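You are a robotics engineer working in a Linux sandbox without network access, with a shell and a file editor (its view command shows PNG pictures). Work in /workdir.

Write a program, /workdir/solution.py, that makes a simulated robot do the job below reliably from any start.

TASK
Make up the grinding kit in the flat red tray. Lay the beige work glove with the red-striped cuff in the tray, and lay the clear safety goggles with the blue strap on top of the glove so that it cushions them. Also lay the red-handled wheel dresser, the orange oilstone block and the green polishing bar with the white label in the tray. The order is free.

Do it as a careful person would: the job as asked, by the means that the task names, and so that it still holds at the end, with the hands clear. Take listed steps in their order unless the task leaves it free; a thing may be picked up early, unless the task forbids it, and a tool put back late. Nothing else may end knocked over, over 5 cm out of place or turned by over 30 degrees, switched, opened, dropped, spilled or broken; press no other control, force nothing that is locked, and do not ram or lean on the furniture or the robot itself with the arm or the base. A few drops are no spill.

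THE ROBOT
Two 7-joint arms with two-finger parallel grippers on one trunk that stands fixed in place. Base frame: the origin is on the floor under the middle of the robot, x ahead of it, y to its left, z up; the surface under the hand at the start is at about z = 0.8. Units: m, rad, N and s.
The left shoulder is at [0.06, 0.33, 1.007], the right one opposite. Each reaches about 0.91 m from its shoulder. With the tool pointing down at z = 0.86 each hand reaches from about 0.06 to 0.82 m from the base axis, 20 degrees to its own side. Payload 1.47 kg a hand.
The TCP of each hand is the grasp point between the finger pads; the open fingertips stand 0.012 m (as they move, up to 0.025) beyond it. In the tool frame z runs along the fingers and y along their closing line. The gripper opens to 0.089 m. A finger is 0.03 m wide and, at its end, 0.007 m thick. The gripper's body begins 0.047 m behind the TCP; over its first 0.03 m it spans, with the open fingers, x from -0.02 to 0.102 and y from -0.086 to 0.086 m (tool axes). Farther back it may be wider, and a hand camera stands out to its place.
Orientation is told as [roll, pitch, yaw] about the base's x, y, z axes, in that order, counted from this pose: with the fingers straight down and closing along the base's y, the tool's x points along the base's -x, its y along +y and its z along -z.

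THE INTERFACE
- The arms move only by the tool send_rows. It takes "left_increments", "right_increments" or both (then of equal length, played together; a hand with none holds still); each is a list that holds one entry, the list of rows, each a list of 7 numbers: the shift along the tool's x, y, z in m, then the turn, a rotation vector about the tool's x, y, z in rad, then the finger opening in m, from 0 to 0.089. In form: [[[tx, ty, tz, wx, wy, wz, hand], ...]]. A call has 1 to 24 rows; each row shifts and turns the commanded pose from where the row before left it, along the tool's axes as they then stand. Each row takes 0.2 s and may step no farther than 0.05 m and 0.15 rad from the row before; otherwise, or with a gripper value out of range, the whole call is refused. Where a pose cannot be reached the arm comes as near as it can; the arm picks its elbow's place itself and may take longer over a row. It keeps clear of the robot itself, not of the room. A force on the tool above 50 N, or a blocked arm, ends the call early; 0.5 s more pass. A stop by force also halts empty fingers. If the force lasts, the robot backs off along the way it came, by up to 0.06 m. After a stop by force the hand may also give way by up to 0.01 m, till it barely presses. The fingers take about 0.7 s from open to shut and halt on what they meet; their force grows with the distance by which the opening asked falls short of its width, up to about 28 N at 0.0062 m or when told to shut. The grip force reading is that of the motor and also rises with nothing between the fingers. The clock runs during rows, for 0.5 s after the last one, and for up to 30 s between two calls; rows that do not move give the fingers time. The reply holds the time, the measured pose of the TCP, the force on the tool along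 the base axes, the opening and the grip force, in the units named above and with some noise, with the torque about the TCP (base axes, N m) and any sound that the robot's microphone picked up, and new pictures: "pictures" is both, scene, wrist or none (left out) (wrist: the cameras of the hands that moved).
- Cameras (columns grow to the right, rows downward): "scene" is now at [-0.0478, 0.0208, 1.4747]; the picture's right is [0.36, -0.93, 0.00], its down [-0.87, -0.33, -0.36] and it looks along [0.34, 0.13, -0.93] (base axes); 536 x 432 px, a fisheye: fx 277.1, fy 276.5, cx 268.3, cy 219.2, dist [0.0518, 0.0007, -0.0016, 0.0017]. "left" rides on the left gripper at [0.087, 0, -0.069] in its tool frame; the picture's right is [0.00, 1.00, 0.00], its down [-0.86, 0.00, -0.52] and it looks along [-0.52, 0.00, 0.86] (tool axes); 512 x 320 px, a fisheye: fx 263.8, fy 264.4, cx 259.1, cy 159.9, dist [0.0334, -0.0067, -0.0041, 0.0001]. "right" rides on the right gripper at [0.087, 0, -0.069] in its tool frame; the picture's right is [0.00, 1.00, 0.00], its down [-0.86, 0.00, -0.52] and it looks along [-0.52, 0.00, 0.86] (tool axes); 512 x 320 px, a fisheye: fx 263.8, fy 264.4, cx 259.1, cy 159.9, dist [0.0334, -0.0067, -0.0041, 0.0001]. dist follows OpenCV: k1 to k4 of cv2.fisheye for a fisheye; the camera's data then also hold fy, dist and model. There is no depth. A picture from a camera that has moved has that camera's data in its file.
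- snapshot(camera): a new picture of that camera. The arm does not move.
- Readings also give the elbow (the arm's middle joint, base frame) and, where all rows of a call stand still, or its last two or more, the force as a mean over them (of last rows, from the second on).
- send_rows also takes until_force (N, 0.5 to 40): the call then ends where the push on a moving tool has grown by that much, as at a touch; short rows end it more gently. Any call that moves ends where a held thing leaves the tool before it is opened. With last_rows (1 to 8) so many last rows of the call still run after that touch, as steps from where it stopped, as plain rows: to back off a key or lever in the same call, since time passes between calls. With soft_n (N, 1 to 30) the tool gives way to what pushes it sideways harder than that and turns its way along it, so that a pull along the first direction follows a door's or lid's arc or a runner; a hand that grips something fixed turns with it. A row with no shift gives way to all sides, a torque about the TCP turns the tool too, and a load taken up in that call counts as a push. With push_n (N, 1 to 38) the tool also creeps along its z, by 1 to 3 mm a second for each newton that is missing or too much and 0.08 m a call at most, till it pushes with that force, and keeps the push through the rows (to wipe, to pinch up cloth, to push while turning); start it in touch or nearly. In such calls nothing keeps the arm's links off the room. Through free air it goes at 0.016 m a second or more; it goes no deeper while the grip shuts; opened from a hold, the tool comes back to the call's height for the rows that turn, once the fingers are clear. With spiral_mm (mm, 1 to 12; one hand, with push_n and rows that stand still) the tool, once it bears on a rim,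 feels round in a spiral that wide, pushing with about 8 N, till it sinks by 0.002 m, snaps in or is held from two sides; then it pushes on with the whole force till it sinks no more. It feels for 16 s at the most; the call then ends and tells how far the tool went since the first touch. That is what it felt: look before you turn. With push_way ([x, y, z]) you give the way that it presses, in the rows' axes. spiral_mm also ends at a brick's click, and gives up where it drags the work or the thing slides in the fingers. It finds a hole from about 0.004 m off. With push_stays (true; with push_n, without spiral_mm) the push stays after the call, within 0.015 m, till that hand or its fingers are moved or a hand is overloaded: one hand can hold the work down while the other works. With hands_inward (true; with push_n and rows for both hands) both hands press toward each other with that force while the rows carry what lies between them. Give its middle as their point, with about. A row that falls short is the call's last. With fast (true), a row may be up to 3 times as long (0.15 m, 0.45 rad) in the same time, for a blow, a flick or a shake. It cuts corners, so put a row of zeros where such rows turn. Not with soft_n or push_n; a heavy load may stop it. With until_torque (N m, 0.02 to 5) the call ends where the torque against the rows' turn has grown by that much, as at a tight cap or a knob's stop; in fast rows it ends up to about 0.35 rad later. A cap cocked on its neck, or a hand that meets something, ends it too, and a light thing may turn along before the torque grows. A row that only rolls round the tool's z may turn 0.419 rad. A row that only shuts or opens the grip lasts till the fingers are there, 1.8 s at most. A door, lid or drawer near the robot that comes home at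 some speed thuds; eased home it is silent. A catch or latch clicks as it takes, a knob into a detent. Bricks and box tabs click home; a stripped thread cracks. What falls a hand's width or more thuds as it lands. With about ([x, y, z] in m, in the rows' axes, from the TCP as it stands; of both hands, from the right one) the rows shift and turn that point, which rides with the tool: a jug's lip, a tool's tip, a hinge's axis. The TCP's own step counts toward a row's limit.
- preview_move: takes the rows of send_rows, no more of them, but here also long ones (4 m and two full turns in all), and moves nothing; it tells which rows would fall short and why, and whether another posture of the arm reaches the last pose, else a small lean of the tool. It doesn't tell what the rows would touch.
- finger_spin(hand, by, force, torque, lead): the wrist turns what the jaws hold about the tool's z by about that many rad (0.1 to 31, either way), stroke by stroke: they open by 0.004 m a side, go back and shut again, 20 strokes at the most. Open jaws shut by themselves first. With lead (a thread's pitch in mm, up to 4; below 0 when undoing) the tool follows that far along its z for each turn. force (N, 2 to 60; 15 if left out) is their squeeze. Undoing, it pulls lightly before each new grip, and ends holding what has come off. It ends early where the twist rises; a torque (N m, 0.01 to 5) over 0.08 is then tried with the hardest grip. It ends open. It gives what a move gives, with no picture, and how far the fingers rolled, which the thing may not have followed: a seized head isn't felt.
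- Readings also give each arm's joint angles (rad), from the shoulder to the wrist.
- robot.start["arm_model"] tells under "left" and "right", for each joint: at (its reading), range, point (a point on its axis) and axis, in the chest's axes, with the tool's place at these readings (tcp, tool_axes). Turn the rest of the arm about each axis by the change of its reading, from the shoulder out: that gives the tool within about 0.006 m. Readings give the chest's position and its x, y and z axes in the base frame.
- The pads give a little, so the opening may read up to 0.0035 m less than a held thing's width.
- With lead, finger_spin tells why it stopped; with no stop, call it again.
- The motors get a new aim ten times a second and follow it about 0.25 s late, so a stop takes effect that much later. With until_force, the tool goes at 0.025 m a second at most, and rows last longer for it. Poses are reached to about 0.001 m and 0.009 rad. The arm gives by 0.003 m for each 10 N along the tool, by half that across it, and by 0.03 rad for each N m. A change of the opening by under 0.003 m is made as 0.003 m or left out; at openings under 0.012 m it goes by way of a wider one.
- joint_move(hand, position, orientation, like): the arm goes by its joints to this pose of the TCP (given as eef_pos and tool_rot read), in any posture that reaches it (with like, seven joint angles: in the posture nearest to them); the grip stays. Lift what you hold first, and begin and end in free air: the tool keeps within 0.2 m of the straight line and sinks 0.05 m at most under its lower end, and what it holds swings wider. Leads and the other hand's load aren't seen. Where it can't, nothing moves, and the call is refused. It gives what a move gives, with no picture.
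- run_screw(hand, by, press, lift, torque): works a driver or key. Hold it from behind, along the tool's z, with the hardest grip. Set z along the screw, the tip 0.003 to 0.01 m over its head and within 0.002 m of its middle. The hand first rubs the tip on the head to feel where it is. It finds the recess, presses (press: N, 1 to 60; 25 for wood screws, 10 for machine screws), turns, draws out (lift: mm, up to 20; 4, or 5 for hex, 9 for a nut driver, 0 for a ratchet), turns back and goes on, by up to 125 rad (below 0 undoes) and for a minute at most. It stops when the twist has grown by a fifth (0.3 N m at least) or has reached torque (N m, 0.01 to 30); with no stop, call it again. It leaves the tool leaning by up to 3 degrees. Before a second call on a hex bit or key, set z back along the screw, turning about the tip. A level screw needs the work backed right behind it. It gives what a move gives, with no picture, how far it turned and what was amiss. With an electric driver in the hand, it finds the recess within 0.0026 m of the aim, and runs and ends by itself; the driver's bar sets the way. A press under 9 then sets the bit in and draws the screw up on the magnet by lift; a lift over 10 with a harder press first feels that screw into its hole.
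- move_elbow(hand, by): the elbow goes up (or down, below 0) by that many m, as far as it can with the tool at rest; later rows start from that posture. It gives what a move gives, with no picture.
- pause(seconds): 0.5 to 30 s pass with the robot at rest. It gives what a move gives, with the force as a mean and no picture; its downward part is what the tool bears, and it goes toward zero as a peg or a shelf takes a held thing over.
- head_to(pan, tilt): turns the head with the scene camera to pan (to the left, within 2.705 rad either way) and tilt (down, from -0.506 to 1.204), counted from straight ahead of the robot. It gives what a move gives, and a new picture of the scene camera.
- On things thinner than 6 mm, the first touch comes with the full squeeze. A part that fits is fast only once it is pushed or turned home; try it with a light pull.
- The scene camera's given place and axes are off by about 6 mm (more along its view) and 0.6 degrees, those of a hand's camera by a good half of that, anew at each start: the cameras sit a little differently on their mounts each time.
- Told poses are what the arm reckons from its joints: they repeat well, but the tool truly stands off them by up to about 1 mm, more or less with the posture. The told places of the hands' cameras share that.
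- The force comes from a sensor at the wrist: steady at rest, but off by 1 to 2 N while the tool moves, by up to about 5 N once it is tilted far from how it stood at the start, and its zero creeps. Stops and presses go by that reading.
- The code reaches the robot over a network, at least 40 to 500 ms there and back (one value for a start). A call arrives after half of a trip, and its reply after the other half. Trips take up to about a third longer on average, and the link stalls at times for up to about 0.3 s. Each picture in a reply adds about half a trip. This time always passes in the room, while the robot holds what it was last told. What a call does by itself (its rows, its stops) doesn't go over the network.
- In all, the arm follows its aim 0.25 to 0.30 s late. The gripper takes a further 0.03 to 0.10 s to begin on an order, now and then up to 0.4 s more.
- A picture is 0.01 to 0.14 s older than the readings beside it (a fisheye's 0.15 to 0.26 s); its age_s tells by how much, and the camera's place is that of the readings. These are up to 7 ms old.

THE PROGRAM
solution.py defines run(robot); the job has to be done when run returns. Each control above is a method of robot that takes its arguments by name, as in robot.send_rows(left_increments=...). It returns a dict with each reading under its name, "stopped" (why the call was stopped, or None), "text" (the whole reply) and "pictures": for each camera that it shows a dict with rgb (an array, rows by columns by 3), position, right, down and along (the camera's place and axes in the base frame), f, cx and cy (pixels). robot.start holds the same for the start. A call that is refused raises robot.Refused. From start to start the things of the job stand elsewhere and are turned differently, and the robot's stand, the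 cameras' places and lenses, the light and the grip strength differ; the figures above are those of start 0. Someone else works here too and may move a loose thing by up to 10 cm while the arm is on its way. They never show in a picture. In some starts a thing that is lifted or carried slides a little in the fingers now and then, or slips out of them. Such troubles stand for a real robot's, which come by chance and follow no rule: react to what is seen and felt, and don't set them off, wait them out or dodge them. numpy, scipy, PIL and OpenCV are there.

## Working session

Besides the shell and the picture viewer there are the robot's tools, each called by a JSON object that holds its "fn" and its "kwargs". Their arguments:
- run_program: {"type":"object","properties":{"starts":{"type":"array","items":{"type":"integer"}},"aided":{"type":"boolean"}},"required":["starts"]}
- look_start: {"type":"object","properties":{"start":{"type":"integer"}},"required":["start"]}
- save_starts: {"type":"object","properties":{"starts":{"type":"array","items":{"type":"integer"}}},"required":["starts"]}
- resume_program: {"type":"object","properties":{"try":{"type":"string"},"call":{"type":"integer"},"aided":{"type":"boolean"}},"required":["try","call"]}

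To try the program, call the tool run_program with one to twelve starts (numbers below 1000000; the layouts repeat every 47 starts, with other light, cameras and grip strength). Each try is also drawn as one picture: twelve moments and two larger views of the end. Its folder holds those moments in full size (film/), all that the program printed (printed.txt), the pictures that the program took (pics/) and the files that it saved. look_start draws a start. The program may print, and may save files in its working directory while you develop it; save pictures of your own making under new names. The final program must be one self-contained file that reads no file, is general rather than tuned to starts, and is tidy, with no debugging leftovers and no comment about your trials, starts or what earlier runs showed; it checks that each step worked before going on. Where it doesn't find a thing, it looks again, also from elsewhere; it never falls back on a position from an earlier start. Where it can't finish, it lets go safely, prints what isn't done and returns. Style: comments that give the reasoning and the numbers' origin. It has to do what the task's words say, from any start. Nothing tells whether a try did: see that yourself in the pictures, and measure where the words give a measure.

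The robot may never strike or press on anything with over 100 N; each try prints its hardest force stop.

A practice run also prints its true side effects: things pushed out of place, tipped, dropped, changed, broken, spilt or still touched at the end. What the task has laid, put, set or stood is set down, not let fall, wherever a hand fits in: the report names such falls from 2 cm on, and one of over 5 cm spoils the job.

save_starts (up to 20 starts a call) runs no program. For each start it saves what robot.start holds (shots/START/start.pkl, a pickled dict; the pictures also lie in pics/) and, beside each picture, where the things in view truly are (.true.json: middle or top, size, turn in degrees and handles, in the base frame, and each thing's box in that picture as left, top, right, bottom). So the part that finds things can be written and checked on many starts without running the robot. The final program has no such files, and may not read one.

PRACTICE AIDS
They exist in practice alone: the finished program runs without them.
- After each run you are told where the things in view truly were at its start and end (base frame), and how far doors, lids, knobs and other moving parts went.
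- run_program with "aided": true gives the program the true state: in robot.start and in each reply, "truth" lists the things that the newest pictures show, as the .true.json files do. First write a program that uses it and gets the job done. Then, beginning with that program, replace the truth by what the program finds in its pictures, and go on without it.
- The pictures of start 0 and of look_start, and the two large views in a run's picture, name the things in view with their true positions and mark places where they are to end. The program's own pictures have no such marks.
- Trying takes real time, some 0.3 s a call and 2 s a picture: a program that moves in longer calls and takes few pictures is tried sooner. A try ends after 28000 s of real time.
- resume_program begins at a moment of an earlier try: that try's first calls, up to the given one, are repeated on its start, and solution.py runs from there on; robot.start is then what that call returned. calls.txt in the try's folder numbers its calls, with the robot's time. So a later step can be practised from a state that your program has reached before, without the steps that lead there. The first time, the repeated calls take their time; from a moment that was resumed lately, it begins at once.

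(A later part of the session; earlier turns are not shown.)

```bash
cd /workdir; cat dev/src/a_base.py
```

```text
"""Make up the grinding kit in the red tray.

The head camera finds the things roughly and the hand cameras measure them from
close by, by fitting a small coloured model of each to the pictures.  A planner
shares the tray out and picks grips that the arms reach without touching
anything else.  Each thing is carried low, set down by touch and looked at
again; what is not where it belongs is done anew.

Units are m, rad and N.  Sizes were measured in hand-camera pictures and by touch.
"""
import contextlib
import itertools
from collections import namedtuple

import cv2
import numpy as np
from scipy.spatial import ConvexHull
from scipy.spatial.transform import Rotation

# ------------------------------------------------------------------ the things

BENCH = 0.800                       # height of the bench top
TRAY_FLOOR = BENCH + 0.002
TRAY_ROOM = np.array([0.204, 0.144])    # half the tray's inner length and width

# Length (a thing's own u axis), width (v) and height.  The glove's fingers and
# the dresser's head point along +u; the goggles' lens faces -v.
SIZE = {
    'tray': (0.420, 0.300, 0.025),
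    'glove': (0.270, 0.156, 0.026),
    'goggles': (0.164, 0.159, 0.076),
    'bar': (0.120, 0.035, 0.030),
    'stone': (0.120, 0.040, 0.020),
    'dresser': (0.150, 0.036, 0.023),
    'can': (0.062, 0.062, 0.240),   # not part of the job, only to be kept clear of
}
# The glove's outline, from the cuff round the thumb and the fingers.
GLOVE_SHAPE = np.array([(-0.125, 0.082), (-0.042, 0.064), (0.055, 0.083), (0.062, 0.060),
                        (0.115, 0.058), (0.133, 0.015), (0.128, -0.030), (0.100, -0.064),
                        (-0.045, -0.064), (-0.125, -0.084), (-0.135, -0.030)])
TOOLS = ('bar', 'stone', 'dresser')
# The glove needs the most room to be laid down, and the tall goggles would be
# in the hands' way, so they come last.
ORDER = ('glove',) + TOOLS + ('goggles',)

# Where a thing is: its middle, the heading of its u axis, the height of its foot.
Place = namedtuple('Place', 'x y yaw z')


class Setback(Exception):
    """A step did not work out; the thing has to be looked for and tried again."""


class DeadEnd(Setback):
    """A setback that trying again will seldom mend."""


# -------------------------------------------------------------------- geometry

EX, EY, UP = np.eye(3)


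def rot(axis, angle):
    """Rotation matrices about a unit axis; angle may be an array."""
    k = np.cross(np.eye(3), axis)
    angle = np.asarray(angle, float)[..., None, None]
    return np.eye(3) + np.sin(angle) * k + (1 - np.cos(angle)) * (k @ k)


def unit(v):
    return v / (np.linalg.norm(v, axis=-1, keepdims=True) + 1e-12)


def wrap(angle):
    return (angle + np.pi) % (2 * np.pi) - np.pi


def heading(v):
    return np.arctan2(v[..., 1], v[..., 0])


def to_base(place, points):
    """Points given in a thing's own axes, in the base frame."""
    return np.asarray(points) @ rot(UP, place.yaw).T + [place.x, place.y, place.z]


def to_own(place, points):
    return (np.asarray(points) - [place.x, place.y, place.z]) @ rot(UP, place.yaw)


def pose_at(place, pose):
    """A tool pose (position, axes) given in a thing's own axes, in the base frame."""
    return to_base(place, pose[0]), rot(UP, place.yaw) @ pose[1]


def place_on(under, spot):
    """The place that a spot (a Place in the axes of the thing under it) stands for."""
    x, y, z = to_base(under, [spot.x, spot.y, spot.z])
    return Place(x, y, wrap(under.yaw + spot.yaw), z)


def raised(pose, by):
    return pose[0] + by * UP, pose[1]


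def apart(a, b):
    """About how far the parts of a hand-sized thing move from place a to place b."""
    return np.hypot(a.x - b.x, a.y - b.y) + 0.06 * abs(wrap(a.yaw - b.yaw))


def outline(name, step=0.015):
    """Points round a thing's foot, in its own axes."""
    corners = np.array([(-1, 1), (1, 1), (1, -1), (-1, -1)]) * SIZE[name][:2] / 2
    corners = GLOVE_SHAPE if name == 'glove' else corners
    sides = [np.linspace(a, b, int(np.linalg.norm(b - a) / step) + 1, endpoint=False)
             for a, b in zip(corners, np.roll(corners, -1, 0))]
    return np.vstack(sides) @ np.eye(2, 3)


def cover(name, step):
    """Points that tell what a thing lies on.  The glove may hide a tool under its middle."""
    scales = (1, 0.6, 0.2) if name == 'glove' else (1,)
    return np.vstack([scale * outline(name, step / scale) for scale in scales])


def blocks(places, leave_out=()):
    """The things as upright blocks: rows of x, y, yaw, half length, half width, top."""
    rows = []
    for name, place in places.items():
        if name in leave_out:
            continue
        length, width, height = SIZE[name]
        if name == 'tray':          # four walls, 6 mm thick
            parts = [(s * 0.207, 0, 0.003, width / 2, height) for s in (-1, 1)]
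            parts += [(0, s * 0.147, length / 2, 0.003, height) for s in (-1, 1)]
        elif name == 'goggles':     # the tall frame, and the lower strap behind it
            parts = [(0, -0.038, length / 2, 0.042, height), (0, 0.04, 0.078, 0.04, 0.05)]
        elif name == 'can':         # widened: it is seen less exactly, and topples easily
            parts = [(0, 0, length / 2 + 0.005, width / 2 + 0.005, height + 0.01)]
        else:
            parts = [(0, 0, length / 2, width / 2, height)]
        for u, v, half_u, half_v, top in parts:
            x, y, z = to_base(place, [u, v, top])
            rows.append((x, y, place.yaw, half_u, half_v, z))
    return rows


def clearance(points, obstacles):
    """Least distance from each set of points (..., n, 3) to the blocks; below 0 inside."""
    least = np.full(points.shape[:-2], 1.0)
    for x, y, yaw, half_u, half_v, top in obstacles:
        dx, dy, c, s = points[..., 0] - x, points[..., 1] - y, np.cos(yaw), np.sin(yaw)
        beyond = np.stack([abs(dx * c + dy * s) - half_u, abs(dy * c - dx * s) - half_v,
                           points[..., 2] - top])
        distance = np.sqrt((np.maximum(beyond, 0) ** 2).sum(0)) + np.minimum(beyond.max(0), 0)
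        least = np.minimum(least, distance.min(-1))
    return least


def perch(name, place, below):
    """The top of the highest thing that a thing lies across by 6 mm or more, else its foot."""
    inner = cover(name, 0.004) * (1 - 0.012 / np.array(SIZE[name]))
    points = to_base(place._replace(z=BENCH), inner)
    return max([place.z] + [block[-1] for block in blocks(below, [name, 'goggles', 'can'])
                            if clearance(points, [block]) < 0])


def spanned(places):
    """The sides of the area that the things span.  There, at least, the bench is under a thing."""
    points = [to_base(place, outline(name) * (name != 'glove'))     # the glove may overhang
              for name, place in places.items()]
    return ConvexHull(np.vstack(points)[:, :2], qhull_options='QJ').equations


def outside(area, points):
    """How far points lie outside an area; below 0 inside."""
    return (points[..., :2] @ area[:, :2].T + area[:, 2]).max(-1)


# ---------------------------------------------------------------- arm and hand

HANDS = ('left', 'right')
SHOULDER = {'left': np.array([0.06, 0.33, 1.007]), 'right': np.array([0.06, -0.33, 1.007])}
# From robot.start['arm_model']: the two long links, the kink between the forearm's
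# line and its joint axis, and the TCP's place along and off the last joint's axis.
UPPER_ARM, FOREARM, FOREARM_KINK, HAND_LENGTH, WRIST_OFFSET = 0.298, 0.351, 0.222, 0.247, 0.076
WIDEST = 0.089
CAMERA = np.array([0.087, 0.0, -0.069])     # the hand camera, in tool axes
SIGHT = 0.47    # this far off the tool's axis it sees a thing in the middle, clear of the fingers
ZERO_TURN = np.diag([-1.0, 1.0, -1.0])      # the tool's axes at roll = pitch = yaw = 0
NEVER = 1e6                                 # the cost of what cannot be done


def other(hand):
    return HANDS[hand == 'left']


def nearer_hand(place):
    return HANDS[int(place.y < 0)]


def tool_axes(towards, pitch=0.0, roll=0.0):
    """Fingers down and the camera side heading `towards`; pitch lifts that side."""
    return rot(UP, towards) @ rot(EX, roll) @ rot(EY, -np.asarray(pitch)) @ np.diag([1.0, -1, -1])


def overhang(opening):
    """How far the fingertips stand beyond the TCP: they swing on links 55 mm long."""
    return np.sqrt(0.055 ** 2 - (opening / 2 - 0.009) ** 2) - 0.0293


def finger_points(opening):
    """Points on the two fingers, in tool axes; the first twelve are the tips."""
    profile = [(0, 0), (0.007, 0), (0.011, 0.008), (0.012, 0.022), (0.012, 0.035),
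               (0.024, 0.048), (0.040, 0.060)]      # outwards from the pad, back from the tip
    return np.array([(x, side * (opening / 2 + out), overhang(opening) - back)
                     for out, back in profile for side in (-1, 1) for x in (-0.015, 0, 0.015)])


def hand_points(opening):
    """Points on the whole hand.  The body is as told, and narrows with the opening."""
    half = max(0.05, opening / 2 + 0.042)
    ys = np.linspace(-half, half, 5)
    body = [(x, y, -0.047) for x in np.linspace(-0.02, 0.102, 5) for y in ys]
    body += [(x, y, z) for z in (-0.08, -0.13) for x in (-0.04, 0.035, 0.11) for y in ys]
    body += [(0.05 * np.cos(a), 0.05 * np.sin(a), z)
             for z in (-0.18, -0.23) for a in np.arange(8) * np.pi / 4]
    return np.vstack([finger_points(opening), body])


def carried(points, pose):
    """Points in tool axes, in the base frame for each of many poses."""
    return points @ np.swapaxes(pose[1], -1, -2) + pose[0][..., None, :]


def posture(hand, pose):
    """The elbow-up arm for tool poses: its wrist, its reach, the wrist's bend and twist.

    The wrist joint sits off the tool's axis, on the forearm's side, so wrist and
    forearm are found in turns.  The twist is 0 with the camera facing outwards.
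    """
    position, axes = pose
    along = axes[..., 2]
    forearm = unit((position - SHOULDER[hand]) * [1, 1, 0])
    bend = np.ones(position.shape[:-1])
    for _ in range(4):
        # The arm passes a straight wrist without flipping it, by moving its elbow.
        side = forearm + 1.5 * np.maximum(0.5 - bend, 0)[..., None] * UP
        outwards = unit(side - (side * along).sum(-1, keepdims=True) * along)
        wrist = position - HAND_LENGTH * along - WRIST_OFFSET * outwards
        line = wrist - SHOULDER[hand]
        reach = np.linalg.norm(line, axis=-1)
        cosine = (FOREARM ** 2 + reach ** 2 - UPPER_ARM ** 2) / (2 * FOREARM * reach)
        slope = np.arcsin(line[..., 2] / reach) - np.arccos(np.clip(cosine, -1, 1)) - FOREARM_KINK
        forearm = (np.cos(slope)[..., None] * unit(line * [1, 1, 0])
                   + np.sin(slope)[..., None] * UP)
        bend = np.arctan2((forearm * outwards).sum(-1), (forearm * along).sum(-1))
    twist = np.arctan2((outwards * axes[..., 1]).sum(-1), (outwards * axes[..., 0]).sum(-1))
    return wrist, reach, bend, twist


def penalty(value, easy, limit):
    """0 on the easy side, growing to 2 at the limit, and beyond that NEVER and more."""
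    share = np.maximum((value - easy) / (limit - easy), 0)
    return np.where(share > 1, NEVER * share, 2 * share ** 2)


def strain(hand, pose):
    """What tool poses cost the arm.

    It is stretched out at 0.649 m; a straight wrist is a singularity; the last
    joint ends at 3.05 rad.  Near each of these the elbow would swing about.
    Within 0.245 m of the other shoulder, seen from above, the hand meets that arm.
    """
    _, reach, bend, twist = posture(hand, pose)
    across = -np.sign(SHOULDER[hand][1]) * pose[0][..., 1]      # towards the other arm
    room = np.linalg.norm((pose[0] - SHOULDER[other(hand)])[..., :2], axis=-1)
    return (penalty(reach, 0.60, 0.642) + penalty(reach, 0.26, 0.17)
            + 4 * penalty(bend, 0.6, -0.25) + penalty(abs(twist), 2.1, 2.75)
            + 2 * penalty(across, 0.1, 0.42) + 2 * penalty(room, 0.32, 0.245))


def crowding(gap):
    """What a gap costs: the things' places are known to about 3 mm."""
    return 2 * penalty(gap, 0.022, 0.003)


def effort(hand, pose, opening, obstacles):
    """Strain, plus the cost of coming near the obstacles with hand or wrist."""
    pose = np.broadcast_arrays(pose[0], pose[1][..., 0])[0], pose[1]
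    points = carried(hand_points(opening), pose)
    wrist = posture(hand, pose)[0][..., None, :]
    gap = np.minimum(clearance(points, obstacles), clearance(wrist, obstacles) - 0.07)
    too_low = points[..., 18:, 2].min(-1) < BENCH + 0.006      # all but the fingers' ends
    return strain(hand, pose) + crowding(gap) + NEVER * too_low


def between(a, b, shares, turn=None):
    """Poses at shares (0 to 1) of the way from a to b, turning by `turn` about the upright."""
    if turn is None:
        turn = wrap(heading(b[1][:, 0]) - heading(a[1][:, 0]))
    rest = Rotation.from_matrix(a[1].T @ rot(UP, -turn) @ b[1]).as_rotvec()
    axes = rot(UP, turn * shares) @ a[1] @ rot(unit(rest), np.linalg.norm(rest) * shares)
    return a[0] + shares[:, None] * (b[0] - a[0]), axes


def route(hand, start, goal, opening, obstacles, load=None, area=None):
    """The cheapest of a family of ways from start to goal: a list of poses, and its cost.

    The ways rise by more or less, bow towards the shoulder (a far hand cannot turn
    freely) or away from it, and do their turning early or late.
    load: points on what the hand holds, measured from the TCP at the start.  As it
    may slip, its middle is kept over the area where the bench is known to be.
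    """
    swing = wrap(heading(goal[0] - SHOULDER[hand]) - heading(start[0] - SHOULDER[hand]))
    # Of the two ways round, take the one that does not pass the last joint's end.
    turn = swing + posture(hand, goal)[3] - posture(hand, start)[3]
    turn += wrap(heading(goal[1][:, 0]) - heading(start[1][:, 0]) - turn)
    shares = np.linspace(0, 1, 25)
    timings = (shares, np.clip(1.6 * shares - 0.6, 0, 1), np.clip(1.6 * shares, 0, 1))
    inwards = unit((SHOULDER[hand] - (start[0] + goal[0]) / 2) * [1, 1, 0])
    best, best_cost = None, np.inf
    for rise, bow, timing in itertools.product((0, 0.02, 0.045, 0.09, 0.16),
                                               (0, 0.05, -0.07, 0.1, 0.17), timings):
        cost = (20 if load is None else 100) * rise + 10 * abs(bow) + 0.2 * (timing is not shares)
        if cost >= best_cost:
            continue
        positions = between(start, goal, shares)[0] + np.outer(bow * np.sin(np.pi * shares), inwards)
        positions[:, 2] = np.maximum(positions[:, 2], min(start[0][2], goal[0][2]) + rise)
        way = positions, between(start, goal, timing, turn)[1]
        costs = effort(hand, way, opening, obstacles)
        if load is not None:
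            points = carried(load, (positions, rot(UP, turn * timing)))
            costs += (penalty(clearance(points, obstacles), 0.012, 0.003)
                      + 100 * np.maximum(outside(area, points.mean(1)), 0))
        cost += costs.max() + costs.mean()
        if cost < best_cost:
            best, best_cost = way, cost
    # One pose for every 30 mm, or for every 0.12 rad, describes the way well enough.
    count = max(np.linalg.norm(np.diff(best[0], axis=0), axis=1).sum() / 0.03, abs(turn) / 0.12, 1)
    keep = np.unique(np.linspace(0, 24, int(np.ceil(count)) + 1).round().astype(int))
    return list(zip(best[0][keep], best[1][keep])) + [goal], best_cost


def lookout(hand, target, axes, distance, obstacles):
    """A pose near the given axes from which the hand camera sees the target.

    Leaning the hand outwards brings far targets in reach.
    """
    sight = CAMERA + distance * np.array([-np.sin(SIGHT), 0, np.cos(SIGHT)])
    sideways = np.cross(unit((target - SHOULDER[hand]) * [1, 1, 0]), UP)
    leans, turns = np.array(list(itertools.product(np.arange(-0.4, 0.95, 0.1),
                                                   np.arange(-3, 3.1, 0.5)))).T
    options = rot(sideways, leans) @ rot(UP, turns) @ axes
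    poses = target - options @ sight, options
    steepness = np.arccos(-(options @ unit(sight - CAMERA))[:, 2])
    costs = (effort(hand, poses, WIDEST, obstacles) + 2 * abs(leans) + abs(turns)
             + penalty(steepness, 0.5, 1.1) + penalty(poses[0][:, 2], BENCH + 0.1, BENCH + 0.06))
    best = costs.argmin()
    return poses[0][best], poses[1][best]
```

```bash
cd /workdir; cat dev/src/b_see.py
```

```text
# ---------------------------------------------------------------------- seeing

# A part of a thing that shows in one colour: an upright prism.  Its outline is kept
# as points with their outward normals, and the heights of its lower and upper edge.
Part = namedtuple('Part', 'colour points normals heights')
EDGE_STEP = 0.006


def prism(colour, corners, heights=(), closed=True):
    """A Part from its corners (u, v) or (u, v, low, high), clockwise and in mm."""
    corners = np.array([(*corner, *heights)[:4] for corner in corners + corners[:closed]]) / 1000
    points, normals = [], []
    for a, b in zip(corners, corners[1:]):
        count = int(np.linalg.norm((b - a)[:2]) / EDGE_STEP) + 1
        points += [a + (b - a) * (i + 0.5) / count for i in range(count)]
        normals += [unit(np.array([a[1] - b[1], b[0] - a[0], 0]))] * count
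    points = np.array(points)
    return Part(colour, points[:, :2] @ np.eye(2, 3), np.array(normals), points[:, 2:])


def box(back, front, half_width):
    return [(back, half_width), (front, half_width), (front, -half_width), (back, -half_width)]


def mirrored(half):
    """A line of corners from the middle (u = 0) outwards, with its mirror image before it."""
    return [(-u, *rest) for u, *rest in half[:0:-1]] + half


# The outlines were fitted to hand-camera pictures from many sides.  Of the glove only
# the leather is used, as the cuff is too like the tray; a second layer shows at -v.
LEATHER = [(-42, 64), (-8, 61), (15, 74), (51, 81), (62, 70), (55, 57), (111, 57), (120, 42),
           (107, 31), (123, 23), (124, 12), (112, 3), (119, -17), (109, -26), (98, -32),
           (104, -43), (96, -63, 1, 7), (-45, -64, 1, 7), (-45, -37, 1, 7), (-53, -33)]
MODEL = {
    'tray': [prism('red', box(-210, 210, 150), (0, 25))],
    'glove': [prism('beige', LEATHER, (19, 22))],
    # After a fall it may lie on its other face, or stand in a hump with its sides drawn in.
    'flipped glove': [prism('beige', [(u, -v) for u, v, *_ in LEATHER[::-1]], (4, 20))],
    'humped glove': [prism('beige', [(-45, 40), (20, 52), (55, 54), (66, 36), (108, 28), (122, 5),
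                                     (112, -25), (70, -48), (-45, -42)], (10, 30))],
    # The strap, which sags towards its back, and the frame round the clear lens.
    'goggles': [
        prism('blue', mirrored([(0, 78, 2, 20), (26, 78, 2, 20), (55, 67, 9, 27), (76, 46, 16, 34),
                                (83, 19, 23, 41), (78, -6, 29, 47)])
              + mirrored([(0, 75, 2, 20), (25, 75, 2, 20), (53, 64, 9, 27), (73, 44, 16, 34),
                          (80, 19, 23, 41), (75, -6, 29, 47)])[::-1]),
        prism('pale', mirrored([(0, -39, 23, 72), (29, -34, 9, 72), (54, -22, 0, 64), (76, -4, 26, 48)])
              + mirrored([(0, -80, 28, 76), (34, -75, 14, 75), (69, -53, 12, 69), (75, -35, 11, 54)])[::-1])],
    'bar': [prism('green', box(-60, 60, 17.5), (2, 28))],
    'stone': [prism('orange', box(-60, 60, 20), (1, 19))],
    'dresser': [prism('scarlet', box(-76, 59, 11), (6, 17)),
                prism('pale', box(59, 74, 18), (0, 23), closed=False)],
    'can': [prism('pale', [(31 * np.cos(a), -31 * np.sin(a)) for a in np.arange(16) * np.pi / 8], (0, 200))],
}
SYMMETRIC = ('tray', 'bar', 'stone', 'can')     # these look the same end for end
# The part of the bench plane that is searched, in cells of 4 mm: the bench and a margin.
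CELL = 0.004
GROUND = np.stack(np.meshgrid(np.arange(0.16, 1.04, CELL), np.arange(-0.62, 1.0, CELL), BENCH),
                  -1)[:, :, 0]

# What a picture shows of a thing: its model and place, the share of its outline that is
# in view, the share of that which lies on a colour edge, and how far off it may be.
Sighting = namedtuple('Sighting', 'shape place shown match doubt')

# For each point of a silhouette: its normal, how far along that it goes with the thing's
# shift and turn, how far out the picture's edge lies, that edge's strength, and the fall
# in colour at the point itself (NaN out of view).
Edges = namedtuple('Edges', 'points normals slopes misses weights falls')


def nudged(place, step):
    """A place after a small step: x, y, and a turn given as the way it makes at 60 mm."""
    return Place(place.x + step[0], place.y + step[1], wrap(place.yaw + step[2] / 0.06), place.z)


def ramp(value, zero, one):
    return np.clip((value - zero) / (one - zero), 0, 1)


class Picture:
    """A camera's picture as maps of how much each pixel has each of the things' colours."""

    def __init__(self, camera, mount=None, fingers=()):
        """camera: a picture as the robot gives it.  fingers: sets of points that hide things."""
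        self.camera = camera
        self.aim(np.zeros(6) if mount is None else mount)
        rgb = cv2.GaussianBlur(np.asarray(camera['rgb'], np.float32), (0, 0), 0.7) + 4
        for points in fingers:
            hull = cv2.convexHull(self.pixels(points).round().astype(np.int32))
            hidden = cv2.fillConvexPoly(np.zeros(rgb.shape[:2], np.uint8), hull, 1)
            rgb[cv2.dilate(hidden, np.ones((21, 21))) > 0] = np.nan
        # Colour ratios do not change with the light's strength; the grey bench shows its cast.
        ratios = np.log(rgb[..., ::2] / rgb[..., 1:2])
        bench = self.sample(ratios, GROUND[70:340:3, 65:170:3]).reshape(-1, 2)
        grey = bench[abs(bench).max(1) < 0.25]
        r, b = np.moveaxis(ratios - np.median(np.vstack([grey, np.zeros((50, 2))]), 0), -1, 0)
        light, self.brightness = np.log(rgb.max(-1)), rgb[..., 1]
        lit = ramp(light, 3.4, 4.2)     # in the dark, grain makes any colour
        red = ramp(b, -0.33, -0.18)
        colourless = ramp(np.hypot(r, b), 0.26, 0.14)
        green = lit * ramp(np.minimum(-r, -b), 0.08, 0.24)
        span = int(0.1 * camera['f'] / (self.eye[2] - BENCH))       # the label is within 50 mm
        beside_green = cv2.dilate(np.nan_to_num(green), np.ones((span, span)))
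        self.colours = {
            'red': red * ramp(r, 0.1, 0.35) * ramp(light, 3.0, 3.6),
            'scarlet': red * ramp(r, 0.62, 0.98) * ramp(light, 4.2, 4.8),
            'orange': lit * ramp(r, 0.22, 0.45) * ramp(-b, 0.18, 0.36),
            'beige': (ramp(light, 4.0, 4.9) * ramp(-b, 0.07, 0.17)
                      * ramp(r, 0.36, 0.22) * ramp(r, -0.03, 0.05)),
            'green': np.maximum(green, beside_green * colourless * ramp(light, 4.8, 5.1)),
            'blue': lit * ramp(b, 0.03, 0.2),
            'pale': colourless * ramp(light, 3.9, 5.3),
        }

    def aim(self, mount):
        """Set the camera's pose: as told, plus the mount's shift and turn in its own axes."""
        told = np.array([self.camera[axis] for axis in ('right', 'down', 'along')]).T
        self.eye = self.camera['position'] + told @ mount[:3]
        self.axes = told @ Rotation.from_rotvec(mount[3:]).as_matrix()

    def pixels(self, points):
        """Where points appear, by OpenCV's fisheye model."""
        c = self.camera
        x, y, z = np.moveaxis((points - self.eye) @ self.axes, -1, 0)
        radius = np.hypot(x, y) + 1e-9
        angle = np.minimum(np.arctan2(radius, z), 1.5)
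        scale = angle * np.polyval([*c['dist'][::-1], 1], angle ** 2) / radius
        return np.stack([c['cx'] + c['f'] * scale * x, c['cy'] + c['fy'] * scale * y], -1)

    def sample(self, image, points):
        """An image's values at a grid of points; NaN where they are not in view."""
        return cv2.remap(image.astype(np.float32), self.pixels(points).astype(np.float32), None,
                         cv2.INTER_LINEAR, borderValue=(np.nan,) * 4)

    def guesses(self, shape):
        """The likeliest places for a thing: a template of it is slid over the bench's plane."""
        layers = []
        for part in MODEL[shape]:
            low, high = part.heights.mean(0)
            # A tall thing's picture is smeared over the plane: it is taken slice by slice.
            for height in np.linspace(low, high, 3) if high - low > 0.1 else [(low + high) / 2]:
                ground = self.sample(self.colours[part.colour], GROUND + height * UP)
                layers.append((part, np.nan_to_num(ground)))
        half = int(max(np.linalg.norm(part.points, axis=1).max() for part in MODEL[shape]) / CELL) + 12
        yaws = np.arange(1 if shape == 'can' else 18 if shape in SYMMETRIC else 36) * np.pi / 18
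        scores = np.zeros((len(yaws), *GROUND.shape[:2]), np.float32)
        for (i, yaw), (part, ground) in itertools.product(enumerate(yaws), layers):
            corners = ((part.points @ rot(UP, yaw).T)[:, :2] / CELL + half).round().astype(np.int32)
            inside = cv2.fillPoly(np.zeros((2 * half + 1,) * 2, np.float32), [corners], 1)
            around = cv2.dilate(inside, np.ones((21, 21))) - inside
            scores[i] += cv2.filter2D(ground, -1, inside / inside.sum() - around / around.sum())
        found = []
        while len(found) < 3 and scores.max() > 0.15 * len(layers):
            i, row, column = np.unravel_index(scores.argmax(), scores.shape)
            found.append(Place(*GROUND[row, column, :2], wrap(yaws[i]), BENCH))
            scores[np.ix_(abs(wrap(yaws - yaws[i])) < 0.6, abs(GROUND[:, 0, 1] - found[-1].y) < 0.05,
                          abs(GROUND[0, :, 0] - found[-1].x) < 0.05)] = 0
        return found

    def silhouette(self, part, place):
        """Points on a part's outline as the camera sees it, and their level outward normals."""
        points, normals = to_base(place, part.points), part.normals @ rot(UP, place.yaw).T
        # A side that faces the camera shows its lower edge, the others their upper one.
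        facing = ((self.eye - points) * normals).sum(1) > 0
        rows = [(points + np.outer(np.where(facing, *part.heights.T), UP), normals)]
        for i in np.flatnonzero(facing != np.roll(facing, 1)):      # the upright edges between
            across = np.cross(unit(points[i] - self.eye), UP)
            heights = np.arange(*part.heights[i] + [0.015, -0.015], EDGE_STEP / np.linalg.norm(across))
            across = unit(across) * np.sign(across @ (normals[i] + normals[i - 1]))
            rows.append(((points[i] + points[i - 1]) / 2 + np.outer(heights, UP),
                         np.tile(across, (len(heights), 1))))
        return [np.vstack(column) for column in zip(*rows)]

    def edges(self, shape, place, reach):
        """Look along a thing's silhouette for edges of its colours, about `reach` to each side."""
        pixel = max(np.linalg.norm(self.eye - to_base(place, [0, 0, 0])) / self.camera['f'], 0.0012)
        reach = max(reach, pixel)
        half = int(2 * reach / pixel) + 3
        offsets, rows = np.arange(-half, half + 1) * pixel, []
        for part in MODEL[shape]:
            points, normals = self.silhouette(part, place)
            colour = self.sample(self.colours[part.colour],
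                                 points[:, None] + offsets[:, None] * normals[:, None])
            rows.append((points, normals, colour[:, :-4] - colour[:, 4:]))  # its fall over 4 pixels
        points, normals, falls = (np.vstack(column) for column in zip(*rows))
        offsets = offsets[2:-2]
        pulls = np.maximum(np.nan_to_num(falls), 0) ** 2 * np.exp(-(offsets / reach) ** 2 / 2)
        levers = np.cross(points - [place.x, place.y, 0], normals)[:, 2]
        return Edges(points, normals, np.c_[normals[:, :2], levers / 0.06],
                     pulls @ offsets / (pulls.sum(1) + 1e-6), np.sqrt(pulls.max(1)),
                     falls[:, half - 3:half].max(1))

    def fit(self, name, shape, place, places):
        """Shift and turn a thing's model till its silhouette lies on the picture's edges."""
        for reach in np.geomspace(0.016, 0.002, 10):
            place = place._replace(z=foot_height(name, place, places))
            edges = self.edges(shape, place, reach)
            stiffness = edges.slopes.T * edges.weights @ edges.slopes + 0.3 * np.eye(3)
            place = nudged(place, np.linalg.solve(stiffness, edges.slopes.T * edges.weights @ edges.misses))
        shown = np.isfinite(edges.falls)
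        match = ramp(edges.falls[shown], 0.1, 0.4).sum() / max(shown.sum(), 1)
        # The camera's place is off by about a hundredth of the distance, and more at a slant.
        sight = self.eye - to_base(place, [0, 0, 0])
        doubt = 0.01 * sight @ sight / sight[2] + 0.01 * np.trace(np.linalg.inv(stiffness)[:2, :2])
        if name in places and name in SYMMETRIC:        # keep its ends as they were called
            place = place._replace(yaw=places[name].yaw + wrap(2 * (place.yaw - places[name].yaw)) / 2)
        return Sighting(shape, place, shown.mean(), match, doubt)

    def shows_cuff(self, glove):
        """Whether the cuff lies where a place would have it, as far as can be seen.

        Its white stripes are at least 0.8 times as bright as the leather, tray and bench 0.6 at most.
        """
        u, v = np.meshgrid(np.arange(-0.115, 0.08, 0.003), np.arange(-0.024, 0.025, 0.003))
        light = self.sample(self.brightness, to_base(glove, np.dstack([u, v, 0 * u + 0.025])))
        cuff, leather = np.nan_to_num(light[u < -0.07], nan=255), np.nan_to_num(light[u > 0])
        return np.percentile(cuff, 80) > 0.72 * np.median(leather)

    def find(self, name, places, least=0.5, shapes=()):
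        """The best sighting of a thing, or None.  Its last place is believed more readily.

        least: the match asked for.  A thing that lies flat and in full view gives about 0.9.
        shapes: the models to try instead of its usual one.
        """
        sightings = []
        for shape in shapes or [name]:
            fits = [self.fit(name, shape, guess, places) for guess in self.guesses(shape)]
            sightings += [s for s in fits if s.shown > 0.7 and s.match > least + 0.1]
            again = name in places and self.fit(name, shape, places[name], places)
            if again and again.shown > 0.25 and again.match > least:
                sightings.append(again._replace(match=again.match + 0.02))
        if len(shapes) > 1:     # a fair match may be another of the glove's shapes, end for end
            sightings = [s for s in sightings if s.match > 0.85 or self.shows_cuff(s.place)]
        return max([s for s in sightings if s.doubt < 0.035],
                   key=lambda s: s.shown * (s.match - least + 0.1), default=None)


def foot_height(name, place, places):
    """The height of what a thing at this place rests on."""
    if name != 'tray':
        for under, half, top in (('glove', (0.125, 0.07), SIZE['glove'][2]),
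                                 ('tray', TRAY_ROOM, TRAY_FLOOR - BENCH)):
            if under in places and under != name:
                if (abs(to_own(places[under], [place.x, place.y, 0])[:2]) < half).all():
                    return places[under].z + top
    return BENCH


def mount_error(pictures, tray):
    """A hand camera's true shift and turn, from its pictures of the tray at several headings.

    The mount's error turns with the hand and the tray does not, so one least-squares
    fit of all the edges tells them apart.  It also allows for blur widening the tray.
    """
    mount = np.zeros(6)
    for reach in (0.012, 0.006, 0.003, 0.002):
        rows = []
        for picture in pictures:
            picture.aim(mount)
            points, normals, slopes, misses, weights, _ = picture.edges('tray', tray, reach)
            rays = points - picture.eye
            # How far a measured edge goes along its normal as its ray is shifted.
            drift = normals - np.outer((normals * rays).sum(1) / rays[:, 2], UP)
            width = np.linalg.norm(rays, axis=1) * np.linalg.norm(drift, axis=1)
            row = np.c_[-drift @ picture.axes, np.cross(drift, rays) @ picture.axes, slopes, width, misses]
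            rows.append(weights[:, None] * row / 0.002)     # an edge is good to 2 mm
        # What the pictures leave open stays small: the mount is good to 3 mm and 0.3 degrees.
        usual = np.repeat([0.003, 0.005], 3)
        rows = np.vstack(rows + [np.c_[np.diag(1 / usual), np.zeros((6, 4)), -mount / usual]])
        step = np.linalg.lstsq(rows[:, :-1], rows[:, -1], rcond=None)[0]
        mount, tray = mount + step[:6], nudged(tray, step[6:9])
    return mount
```

```bash
cd /workdir; cat dev/src/c_plan.py
```

```text
# ------------------------------------------------------------ grips and plans

# What the pads close on: its middle in the thing's own axes, its thickness, and
# the height down to which the fingertips go.  The goggles are taken by the frame,
# one finger inside the strap and above the nose piece.
Hold = namedtuple('Hold', 'middle width floor')
HOLD = {
    'bar': Hold((0, 0, 0.016), 0.035, 0.004),
    'stone': Hold((0, 0, 0.011), 0.040, 0.003),
    'dresser': Hold((0.012, 0, 0.012), 0.023, 0.003),
    'goggles': Hold((0, -0.055, 0.062), 0.046, 0.029),
    'glove': Hold((0.094, -0.034, 0.0255), 0.030, 0.003),   # the inner pad's spot, see pinching
}
PITCHES = (0, 0.15, 0.3, 0.45, 0.6)
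# Rolling lifts one finger, so the lower the thing, the less it may roll.
ROLL_LIMIT = {'bar': 0.34, 'stone': 0.18, 'dresser': 0.18, 'goggles': 0.3}
CARRY = 0.045       # loads travel this high: over the 25 mm rim, and a slip is no long fall
EASE = 0.007        # each finger backs off this far to let go between other things

# The pinch is turned by this much, so that the inner pad's whole width gets a fold of the
# finger end while the outer one still slides past the thumb.
GLOVE_SLANT = 0.155
GLOVE_SAG = 0.060   # the hand is this far above its last pose when the glove's loose side lands
GLOVE_HANG = 0.100  # that side hangs down by this much at the most
# Let down out of a pinch, the glove unfolds and ends a little off: the hand aims this far off.
GLOVE_AIM = Place(0.022, 0.017, 0.2, 0)
# How fingertips slide a thing: their opening, the height at which they press, the u and v
# of the spots to try, best first, and how far from its middle each tip may stand.  Set
# wide apart they can turn the glove.  They sit astride the dresser's round handle, and
# tow the goggles from inside the strap.
Press = namedtuple('Press', 'opening top us vs limits')
ALONG = (0, -0.02, 0.02, -0.04, 0.04)
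PRESS = {
    'glove': Press(0.07, 0.026, (-0.015, -0.045, 0.015, -0.08, 0.05), (0, -0.035, 0.035),
                   (0.112, 0.066)),
    'goggles': Press(0.015, 0.0, (0,), (0.048,), (0.03, 0.06)),
    'bar': Press(0.015, 0.030, ALONG, (0, -0.008, 0.008), (0.052, 0.018)),
    'stone': Press(0.015, 0.020, ALONG, (0, -0.008, 0.008), (0.052, 0.018)),
    'dresser': Press(0.015, 0.020, ALONG, (0,), (0.052, 0.018)),
}

# pick: the tool's pose in the thing's own axes; hold: the same for setting it down (glove:
# see draping); spot: where it goes, in the axes of the tray (goggles: of the glove; a
# slide: of the base); steps: see pinching.
Plan = namedtuple('Plan', 'cost hand opening pick hold spot steps', defaults=(None,))


def hover_height(name):
    """How far over its grip a hand has its fingertips 18 mm clear of the thing."""
    return SIZE[name][2] + 0.018 - HOLD[name].floor


def grip_pose(hold, axes, opening, shift=0.0):
    """The tool aimed at the hold's middle (plus a shift along u), its lowest tip at the floor."""
    tips = np.vstack([finger_points(w)[:12] for w in (opening, hold.width)])
    lowest = (axes[..., 2, :] @ tips.T).min(-1)
    depth = (hold.floor - hold.middle[2] - lowest) / axes[..., 2, 2]
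    return hold.middle + np.multiply.outer(shift, EX) + depth[..., None] * axes[..., 2], axes


def shutting(name, opening):
    """Points that the fingertips pass as they shut on a thing, in tool axes."""
    return np.vstack([finger_points(w)[:12] for w in np.linspace(HOLD[name].width, opening, 4)])


def best_picks(name, hand, places):
    """The cheapest way to pick a thing up, for each camera side, pitch and grip point.

    These stay the same till it is set down.  For the farthest spots a tool is held
    30 mm off its middle.  Far things that lie across the arm also need some roll,
    or jaws that come askew and turn the thing as they shut.
    """
    hold, obstacles = HOLD[name], blocks(places, [name])
    rolls = ROLL_LIMIT[name] * np.linspace(-1, 1, 5)
    skews = (0, -0.2, 0.2, -0.4, 0.4) if name in TOOLS else (0,)
    leans = [(pitch, 0) for pitch in PITCHES] + [(PITCHES[-1], 0.03)] * (name in TOOLS)
    towards, pitches, shifts = np.array([(side, pitch, -back * np.cos(side)) for side in (0, np.pi)
                                         for pitch, back in leans]).T[..., None]
    if name == 'dresser':       # the fingers stay clear of its wider head
        shifts = np.minimum(shifts, 0.01)
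    best = [Plan(np.inf, hand, 0, None, None, None)] * len(towards)
    # One that lies across something is tilted, and its place less sure: the jaws open wider.
    slacks = (0.043 if places[name].z > TRAY_FLOOR + 0.005 else 0.03, 0.018)
    for skew, slack in itertools.product(skews, slacks):
        opening = min(WIDEST, hold.width / np.cos(skew) + 0.045 * abs(np.tan(skew)) + slack)
        picks = grip_pose(hold, tool_axes(towards + skew, pitches, rolls), opening, shifts)
        poses = pose_at(places[name], picks)
        costs = (np.maximum(effort(hand, poses, opening, obstacles),
                            effort(hand, raised(poses, hover_height(name)), opening, obstacles))
                 + NEVER * (clearance(carried(shutting(name, opening), poses), obstacles) < 0.002)
                 + 3 * pitches ** 2 + 2 * (rolls / ROLL_LIMIT[name]) ** 2 + 80 * abs(shifts)
                 + 5 * abs(skew) + 1.0 * (slack < 0.02))
        for i, j in enumerate(costs.argmin(1)):
            if costs[i, j] < best[i].cost:
                level = tool_axes(towards[i, 0], pitches[i, 0], rolls[j] / 2)
                best[i] = Plan(costs[i, j], hand, opening, (picks[0][i, j], picks[1][i, j]),
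                               grip_pose(hold, level, hold.width, shifts[i, 0]), None)
    return [plan for plan in best if plan.cost < NEVER]


def poses_over(under, spots, hold):
    """Tool poses in the base frame that bring a held thing to each of many spots."""
    turns = rot(UP, spots[:, 2])
    return pose_at(under, (spots[:, [0, 1, 3]] + turns @ hold[0], turns @ hold[1]))


def turning(hand, a, b):
    """A small cost for twisting the wrist between two poses."""
    return 0.3 * abs(posture(hand, a)[3] - posture(hand, b)[3])


def footprints(name, spots):
    """Half sizes, along the tray's axes, of a tool at the spots and of the fingers on it."""
    halves = np.array([np.array(SIZE[name][:2]) / 2, [0.05, HOLD[name].width / 2 + EASE + 0.011]])
    across = abs(np.sin(spots[:, 2])) > 0.5
    return np.where(across[:, None, None], halves[:, ::-1], halves)


def tool_options(name, hands, places):
    """All spots in the tray that a tool can be brought to: spots, costs and plans."""
    tray = places['tray']
    grid = itertools.product(np.arange(-0.18, 0.181, 0.012), np.arange(-0.108, 0.109, 0.009),
                             np.arange(4) * np.pi / 2, [TRAY_FLOOR - BENCH])
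    spots = np.array(list(grid))
    wall_gap = (TRAY_ROOM - abs(spots[:, :2]) - footprints(name, spots).max(1)).min(1)
    spots, wall_gap = spots[wall_gap > 0.003], wall_gap[wall_gap > 0.003]
    plans = [plan for hand in hands for plan in best_picks(name, hand, places)]
    if not plans:
        return spots[:0], np.zeros(0), []
    costs = []
    for plan in plans:
        poses = raised(poses_over(tray, spots, plan.hold), CARRY)
        costs.append(plan.cost + strain(plan.hand, poses)
                     + turning(plan.hand, pose_at(places[name], plan.pick), poses))
    which, costs = np.argmin(costs, 0), np.min(costs, 0) + crowding(wall_gap)
    # A tool fills the same room end for end: keep the cheaper way round.
    order = np.argsort(costs)
    rooms = np.round(np.c_[spots[order, :2], abs(np.sin(spots[order, 2]))], 4) + 0.0
    keep = order[np.unique(rooms, axis=0, return_index=True)[1]]
    keep = keep[costs[keep] < NEVER]
    return spots[keep], costs[keep], [plans[i] for i in which[keep]]


def share_out(options, places, waiting):
    """Spots for up to three tools together: the whole cost, and each one's plan.

    options: tool_options by name.  waiting: what will have left its present place.
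    """
    obstacles = blocks(places, ['tray', *waiting])
    short = {}
    for name, (spots, costs, plans) in options.items():
        fingers = finger_points(HOLD[name].width + 2 * EASE)[12:18] * [3, 1, 0]
        points = np.vstack([outline(name), fingers])
        points = carried(points, poses_over(places['tray'], spots, (np.zeros(3), np.eye(3))))
        costs = costs + crowding(clearance(points, obstacles))
        # The cheapest spot of each 24 x 18 mm cell keeps the joint search small.
        order = np.argsort(costs)
        cells = np.c_[np.floor(spots[order, :2] / [0.024, 0.018] + 0.25),
                      abs(np.sin(spots[order, 2])) > 0.5]
        keep = order[np.sort(np.unique(cells, axis=0, return_index=True)[1])][:160]
        keep = keep[costs[keep] < NEVER]
        if len(keep):
            short[name] = spots[keep], costs[keep], [plans[i] for i in keep]
    names = list(short)
    total = np.zeros([len(short[name][0]) for name in names], np.float32)

    def spread(values, *axes):
        return values.reshape([n if i in axes else 1 for i, n in enumerate(total.shape)])

    for i, name in enumerate(names):
        total += spread(short[name][1], i)
    for (i, a), (j, b) in itertools.combinations(enumerate(names), 2):
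        offset = abs(short[a][0][:, None, :2] - short[b][0][None, :, :2])
        size_a, size_b = footprints(a, short[a][0]), footprints(b, short[b][0])
        gaps = [(offset - size_a[:, None, m] - size_b[None, :, n]).max(-1)
                for m, n in ((0, 0), (0, 1), (1, 0))]   # both are never held at once
        total += spread(crowding(np.min(gaps, 0)), i, j)
    best = np.unravel_index(total.argmin(), total.shape)
    chosen = {name: short[name][2][k]._replace(spot=Place(*short[name][0][k]))
              for name, k in zip(names, best)}
    return float(total[best]) + NEVER * (len(options) - len(names)), chosen


def plan_tool(name, hands, places, waiting):
    """A plan for one tool that leaves room for the others that are still waiting."""
    options = {tool: tool_options(tool, HANDS, places) for tool in waiting
               if tool in TOOLS and tool in places}
    options[name] = tool_options(name, hands, places)
    cost, chosen = share_out(options, places, [name, *waiting])
    if cost >= NEVER:
        cost, chosen = share_out({name: options[name]}, places, [name])
    return chosen.get(name)


def plan_goggles(hands, places):
    """The goggles go on the glove's middle, best with strap and frame along its length."""
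    yaws = np.arange(24) * np.pi / 12
    spots = np.array([(u - 0.012 * np.sin(yaw) * abs(np.cos(yaw)), 0.012 * np.cos(yaw) ** 3, yaw,
                       SIZE['glove'][2]) for u in (0, -0.025, 0.025) for yaw in yaws])
    obstacles, best = blocks(places, ['goggles']), None
    for plan in [plan for hand in hands for plan in best_picks('goggles', hand, places)]:
        poses = poses_over(places['glove'], spots, plan.hold)
        costs = (plan.cost + effort(plan.hand, raised(poses, 0.04), plan.opening, obstacles)
                 + turning(plan.hand, pose_at(places['goggles'], plan.pick), poses)
                 + 2 * np.cos(spots[:, 2]) ** 2 + 40 * abs(spots[:, 0]))
        if costs.min() < (best.cost if best else NEVER):
            best = plan._replace(cost=costs.min(), spot=Place(*spots[costs.argmin()]))
    return best


def pinching(towards, pitch):
    """How the fingers pinch the glove up: (position, axes, opening) steps in its own axes.

    The glove is a flat slab, too wide for the jaws, that bends along two lines 27 mm
    to each side of its middle.  Only at its fingers' end can one pad stand beside the
    edge while the other rests on top, beyond both lines.  That pad stays; the outer
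    one slides towards it along the bench and raises the glove into a ridge.
    """
    inner, _, floor = HOLD['glove']
    corner = 0.015 * abs(np.sin(pitch)) * UP    # a pitched fingertip stands on one corner
    steps = []
    for opening in np.arange(WIDEST, 0.05, -0.004):
        lean = rot(UP, -GLOVE_SLANT) @ rot(EX, -np.arcsin((inner[2] - floor) / opening))
        axes = lean @ tool_axes(towards, pitch)
        position = inner + corner + opening / 2 * lean[:, 1] - overhang(opening) * axes[:, 2]
        steps.append((position, axes, opening))
    return steps


def draping(hold):
    """Tool poses, in the axes of the glove as it is to lie, that let it down flat.

    Its loose side lands first, on edge; the hand then draws away from it while it
    sinks, so that this side trails behind and is not folded under.
    """
    offsets = (0, -0.08, GLOVE_HANG + CARRY), (0, -0.08, GLOVE_SAG), (0, 0, 0)
    return [pose_at(GLOVE_AIM, (hold[0] + offset, hold[1])) for offset in offsets]


def wall_gaps(points, spots):
    """How far inside the tray's walls a thing's points lie at each of many spots."""
    points = points @ np.swapaxes(rot(UP, spots[:, 2]), 1, 2)
    return (TRAY_ROOM - abs(points[..., :2] + spots[:, None, :2])).min((1, 2))


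def plan_glove(hands, places, flipped):
    """How to pinch the glove and where to let it down: well inside, as it lands inexactly.

    For a glove that lies on its other face, all of it is done in mirror image.
    """
    glove, tray, obstacles = places['glove'], places['tray'], blocks(places, ['glove'])
    if glove.z > TRAY_FLOOR + 0.005:    # the pinch needs it flat
        return None
    mirror = np.diag([1, -1 if flipped else 1, 1])

    def facing(poses):
        return [(mirror @ position, mirror @ axes @ mirror, *rest) for position, axes, *rest in poses]

    grid = itertools.product((0, -0.025, 0.025, -0.045, 0.045), (0, -0.02, 0.02), (0, np.pi),
                             (0, -0.2, 0.2, -0.4, 0.4))
    spots = np.array([(u, v, end + skew, TRAY_FLOOR - BENCH) for u, v, end, skew in grid])
    # The loose side lands 115 mm to the side of the aim.
    landing = to_base(GLOVE_AIM, [(-0.135, -0.115, 0), (0.11, -0.115, 0)])
    fit = (2 * penalty(wall_gaps(outline('glove') @ mirror, spots), 0.04, -0.005)
           + penalty(wall_gaps(landing @ mirror, spots), 0.02, -0.04) + 2 * abs(np.sin(spots[:, 2])))
    best = None
    # The pads get little of the glove if they pitch by much.
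    for hand, towards, pitch in itertools.product(hands, (0, np.pi), (0, 0.15)):
        steps = pinching(towards, pitch)
        # The fingers come down with the outer one 10 mm clear of the thumb's flank.
        aside = rot(UP, -GLOVE_SLANT) @ (0.026 * EY)
        pick, first, last = facing([(steps[0][0] + aside, steps[0][1]), steps[0], steps[-1]])
        pushing = pose_at(glove, (np.linspace(pick[0], first[0], 3), pick[1]))
        pinched = pose_at(glove, last)
        picking = max(effort(hand, pushing, WIDEST, obstacles).max(),
                      effort(hand, raised(pushing, hover_height('glove')), WIDEST, obstacles)[0],
                      effort(hand, pinched, last[2], obstacles),
                      effort(hand, raised(pinched, GLOVE_HANG + CARRY), 0.03, obstacles))
        # For a far tray the hand may lean further, or let the cuff touch down first.
        for lean, dip in itertools.product((0, 0.2), (0, 0.2)):
            position, axes = steps[-1][0], rot(EX, -lean) @ rot(EY, -dip) @ steps[-1][1]
            drape = facing(draping((position + overhang(0.03) * (steps[-1][1] - axes)[:, 2], axes)))
            way = [poses_over(tray, spots, pose) for pose in drape]
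            costs = (picking + np.max([effort(hand, poses, 0.05, obstacles) for poses in way], 0)
                     + fit + turning(hand, pinched, way[0])
                     + 10 * pitch ** 2 + 5 * lean + 8 * dip + 0.5 * (towards > 0))
            if costs.min() < (best.cost if best else NEVER):
                best = Plan(costs.min(), hand, WIDEST, pick, drape, Place(*spots[costs.argmin()]),
                            facing(steps))
    return best


def plan_slide(name, places, target):
    """How two fingertips, pressed on a thing, can slide it to a place; None if they cannot."""
    (opening, top, *spots, limits), here = PRESS[name], places[name]
    towards, pitches, us, vs = np.array(list(itertools.product(
        np.arange(16) * np.pi / 8, PITCHES, *spots))).T
    middles = np.c_[us, vs, 0 * us]
    positions, axes = grip_pose(Hold((0, 0, top), opening, top), tool_axes(towards, pitches), opening)
    presses, obstacles = (positions + middles, axes), blocks(places, [name])
    # Both fingertips stay on the thing and never pass over another.  One that lies
    # across something is pressed far from that, where it rests on the ground.
    tips = middles[:, None] + [[-0.5], [0.5]] * (opening * axes[:, None, :, 1])
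    paths = np.linspace(*(to_base(place._replace(z=BENCH), tips) for place in (here, target)), 20)
    gaps = clearance(paths, obstacles).min(0)
    choice = (NEVER * (abs(tips[..., :2]) > limits).any((1, 2))
              + (4 if here.z > target.z + 0.01 else 0.5) * penalty(gaps, 0.1, 0.004)
              + 30 * np.hypot(us - us[0], 2 * (vs - vs[0]))
              + 3 * pitches ** 2
              + (20 * np.sin(towards) ** 2 if name == 'dresser' else 0.5 * np.cos(towards) ** 2))
    if name == 'goggles':       # the hand's body comes down beside their frame
        frame = 0, -0.045, 0, 0.082, 0.035, SIZE[name][2]
        choice += crowding(clearance(carried(hand_points(opening), presses), [frame]))
    start, end, best = pose_at(here, presses), pose_at(target, presses), None
    for hand in HANDS:
        costs = (np.max([effort(hand, poses, opening, obstacles)
                         for poses in (start, raised(start, 0.03), end, raised(end, 0.03))], 0)
                 + turning(hand, start, end) + choice
                 + 1.5 * (name == 'glove' and hand == 'right'))     # the left one has just laid it
        i = costs.argmin()
        if costs[i] < (best.cost if best else NEVER):
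            best = Plan(costs[i], hand, opening, (presses[0][i], axes[i]), None, target)
    return best


def plan_flattening(places, area, flipped):
    """The stroke that flattens a humped glove, or None if it has no room to spread.

    It falls on its -v side, which stays bent under it.  Stroking the ridge 60 mm towards
    +v brings that side out again, while the glove itself goes half as far at the most.
    """
    here = places['glove']._replace(z=foot_height('glove', places['glove'], places))
    half, whole = (place_on(here, Place(0, -way if flipped else way, 0, 0)) for way in (0.03, 0.06))
    swept = np.vstack([to_base(place, cover('glove', 0.005)) for place in (here, half)])
    if clearance(swept, blocks(places, ['glove'])) < 0 or outside(area, np.array(half)) > 0.02:
        return None
    return plan_slide('glove', {**places, 'glove': here}, whole)


def plan_freeing(name, places, area, flipped, dragged, vain):
    """A slide that takes a thing off or away from what keeps the fingers from gripping it.

    dragged: how far such slides have taken the tray along.  It is not to go on that way.
    vain: the headings of slides that left the thing where it is.  Others are tried first.
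    """
    here, others = places[name], blocks(places, [name])
    humped = name == 'glove' and here.z > TRAY_FLOOR + 0.005
    flattening = humped and len(vain) < 3 and plan_flattening(places, area, flipped)
    if flattening:
        return flattening
    # Directions (in sixteenths of a turn from +u), lengths and turns.  Towing only goes to +v.
    choices = {'glove': (range(16), np.arange(0.03, 0.2, 0.03), np.arange(-3, 4) * 0.35),
               'goggles': (range(2, 7), (0.07, 0.1), (0,))}
    sides, ways, turns = np.array(list(itertools.product(
        *choices.get(name, (range(16), np.arange(0.015, 0.1, 0.015), (0, -0.4, 0.4)))))).T
    angles = here.yaw + sides * np.pi / 8
    moves = np.c_[ways * np.cos(angles), ways * np.sin(angles), turns]
    stages = [here[:3] + share * moves for share in (0, 0.25, 0.5, 0.75, 1)]
    poses = [(stage * [1, 1, 0] + BENCH * UP, rot(UP, stage[:, 2])) for stage in stages]
    points = cover(name, 0.005)
    shapes = np.array([carried(points, pose) for pose in poses])
    if humped:      # it is to end with room to be flattened
        points = np.vstack([points, points + 0.03 * (-EY if flipped else EY)])
    # On its way it is not to meet what it does not touch already.
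    untouched = [block for block in others if clearance(shapes[0, 0], [block]) > 0.006]
    costs = (3 * penalty(clearance(carried(points, poses[-1]), others), 0.04, 0.003)
             + NEVER * (clearance(shapes, untouched).min(0) < 0.002)
             + penalty(outside(area, stages[-1]), -0.04, 0.0)
             + 20 * ways + 2 * abs(turns)
             + 4 * sum(np.cos(angles - angle) > 0.7 for angle in vain))
    if clearance(shapes[0, 0], blocks({'tray': places['tray']})) < 0.006:
        costs += NEVER * (moves[:, :2] @ dragged > 0)
    plans = []
    for i in np.argsort(costs)[:40]:
        target = Place(*stages[-1][i], BENCH)
        target = target._replace(z=foot_height(name, target, {'tray': places['tray']}))
        plan = plan_slide(name, places, target) if costs[i] < NEVER and len(plans) < 6 else None
        if plan:
            layout = {**places, name: target}
            grips = [plan_glove(HANDS, layout, flipped)] if name == 'glove' else [
                pick for hand in HANDS for pick in best_picks(name, hand, layout)]
            after = min([grip.cost for grip in grips if grip], default=20)
            plans.append(plan._replace(cost=plan.cost + costs[i] + after))
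    return min(plans, key=lambda plan: plan.cost, default=None)


def plan_arranging(places, waiting):
    """Where to slide the glove so that the other things find room; None if it may stay."""
    tray, glove = places['tray'], places['glove']
    tools = [name for name in waiting if name in TOOLS and name in places]
    options = {name: tool_options(name, HANDS, places) for name in tools}

    def cramp(place):
        layout = {**places, 'glove': place}
        goggles = plan_goggles(HANDS, layout) if 'goggles' in waiting and 'goggles' in places else None
        return min(share_out(options, layout, tools)[0], 100) + (goggles.cost if goggles else 50)

    here = Place(*to_own(tray, [glove.x, glove.y, 0])[:2], wrap(glove.yaw - tray.yaw), 0)
    inside = wall_gaps(outline('glove'), np.array([here]))[0] > 0.003
    best, best_cost = None, cramp(glove) - 4 if inside else np.inf      # sliding has to pay
    corner = TRAY_ROOM - np.array(SIZE['glove'][:2]) / 2 - 0.016
    for u, v in itertools.product((-corner[0], 0, corner[0]), (-corner[1], 0, corner[1])):
        target = place_on(tray, Place(u, v, np.pi * (abs(here.yaw) > np.pi / 2), TRAY_FLOOR - BENCH))
        plan = plan_slide('glove', places, target)
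        in_the_way = blocks(places, ['tray', 'glove'])
        if plan and clearance(to_base(target, outline('glove')), in_the_way) > 0:
            cost = plan.cost + cramp(target) + 20 * apart(glove, target)
            if cost < best_cost:
                best, best_cost = plan, cost
    return best
```

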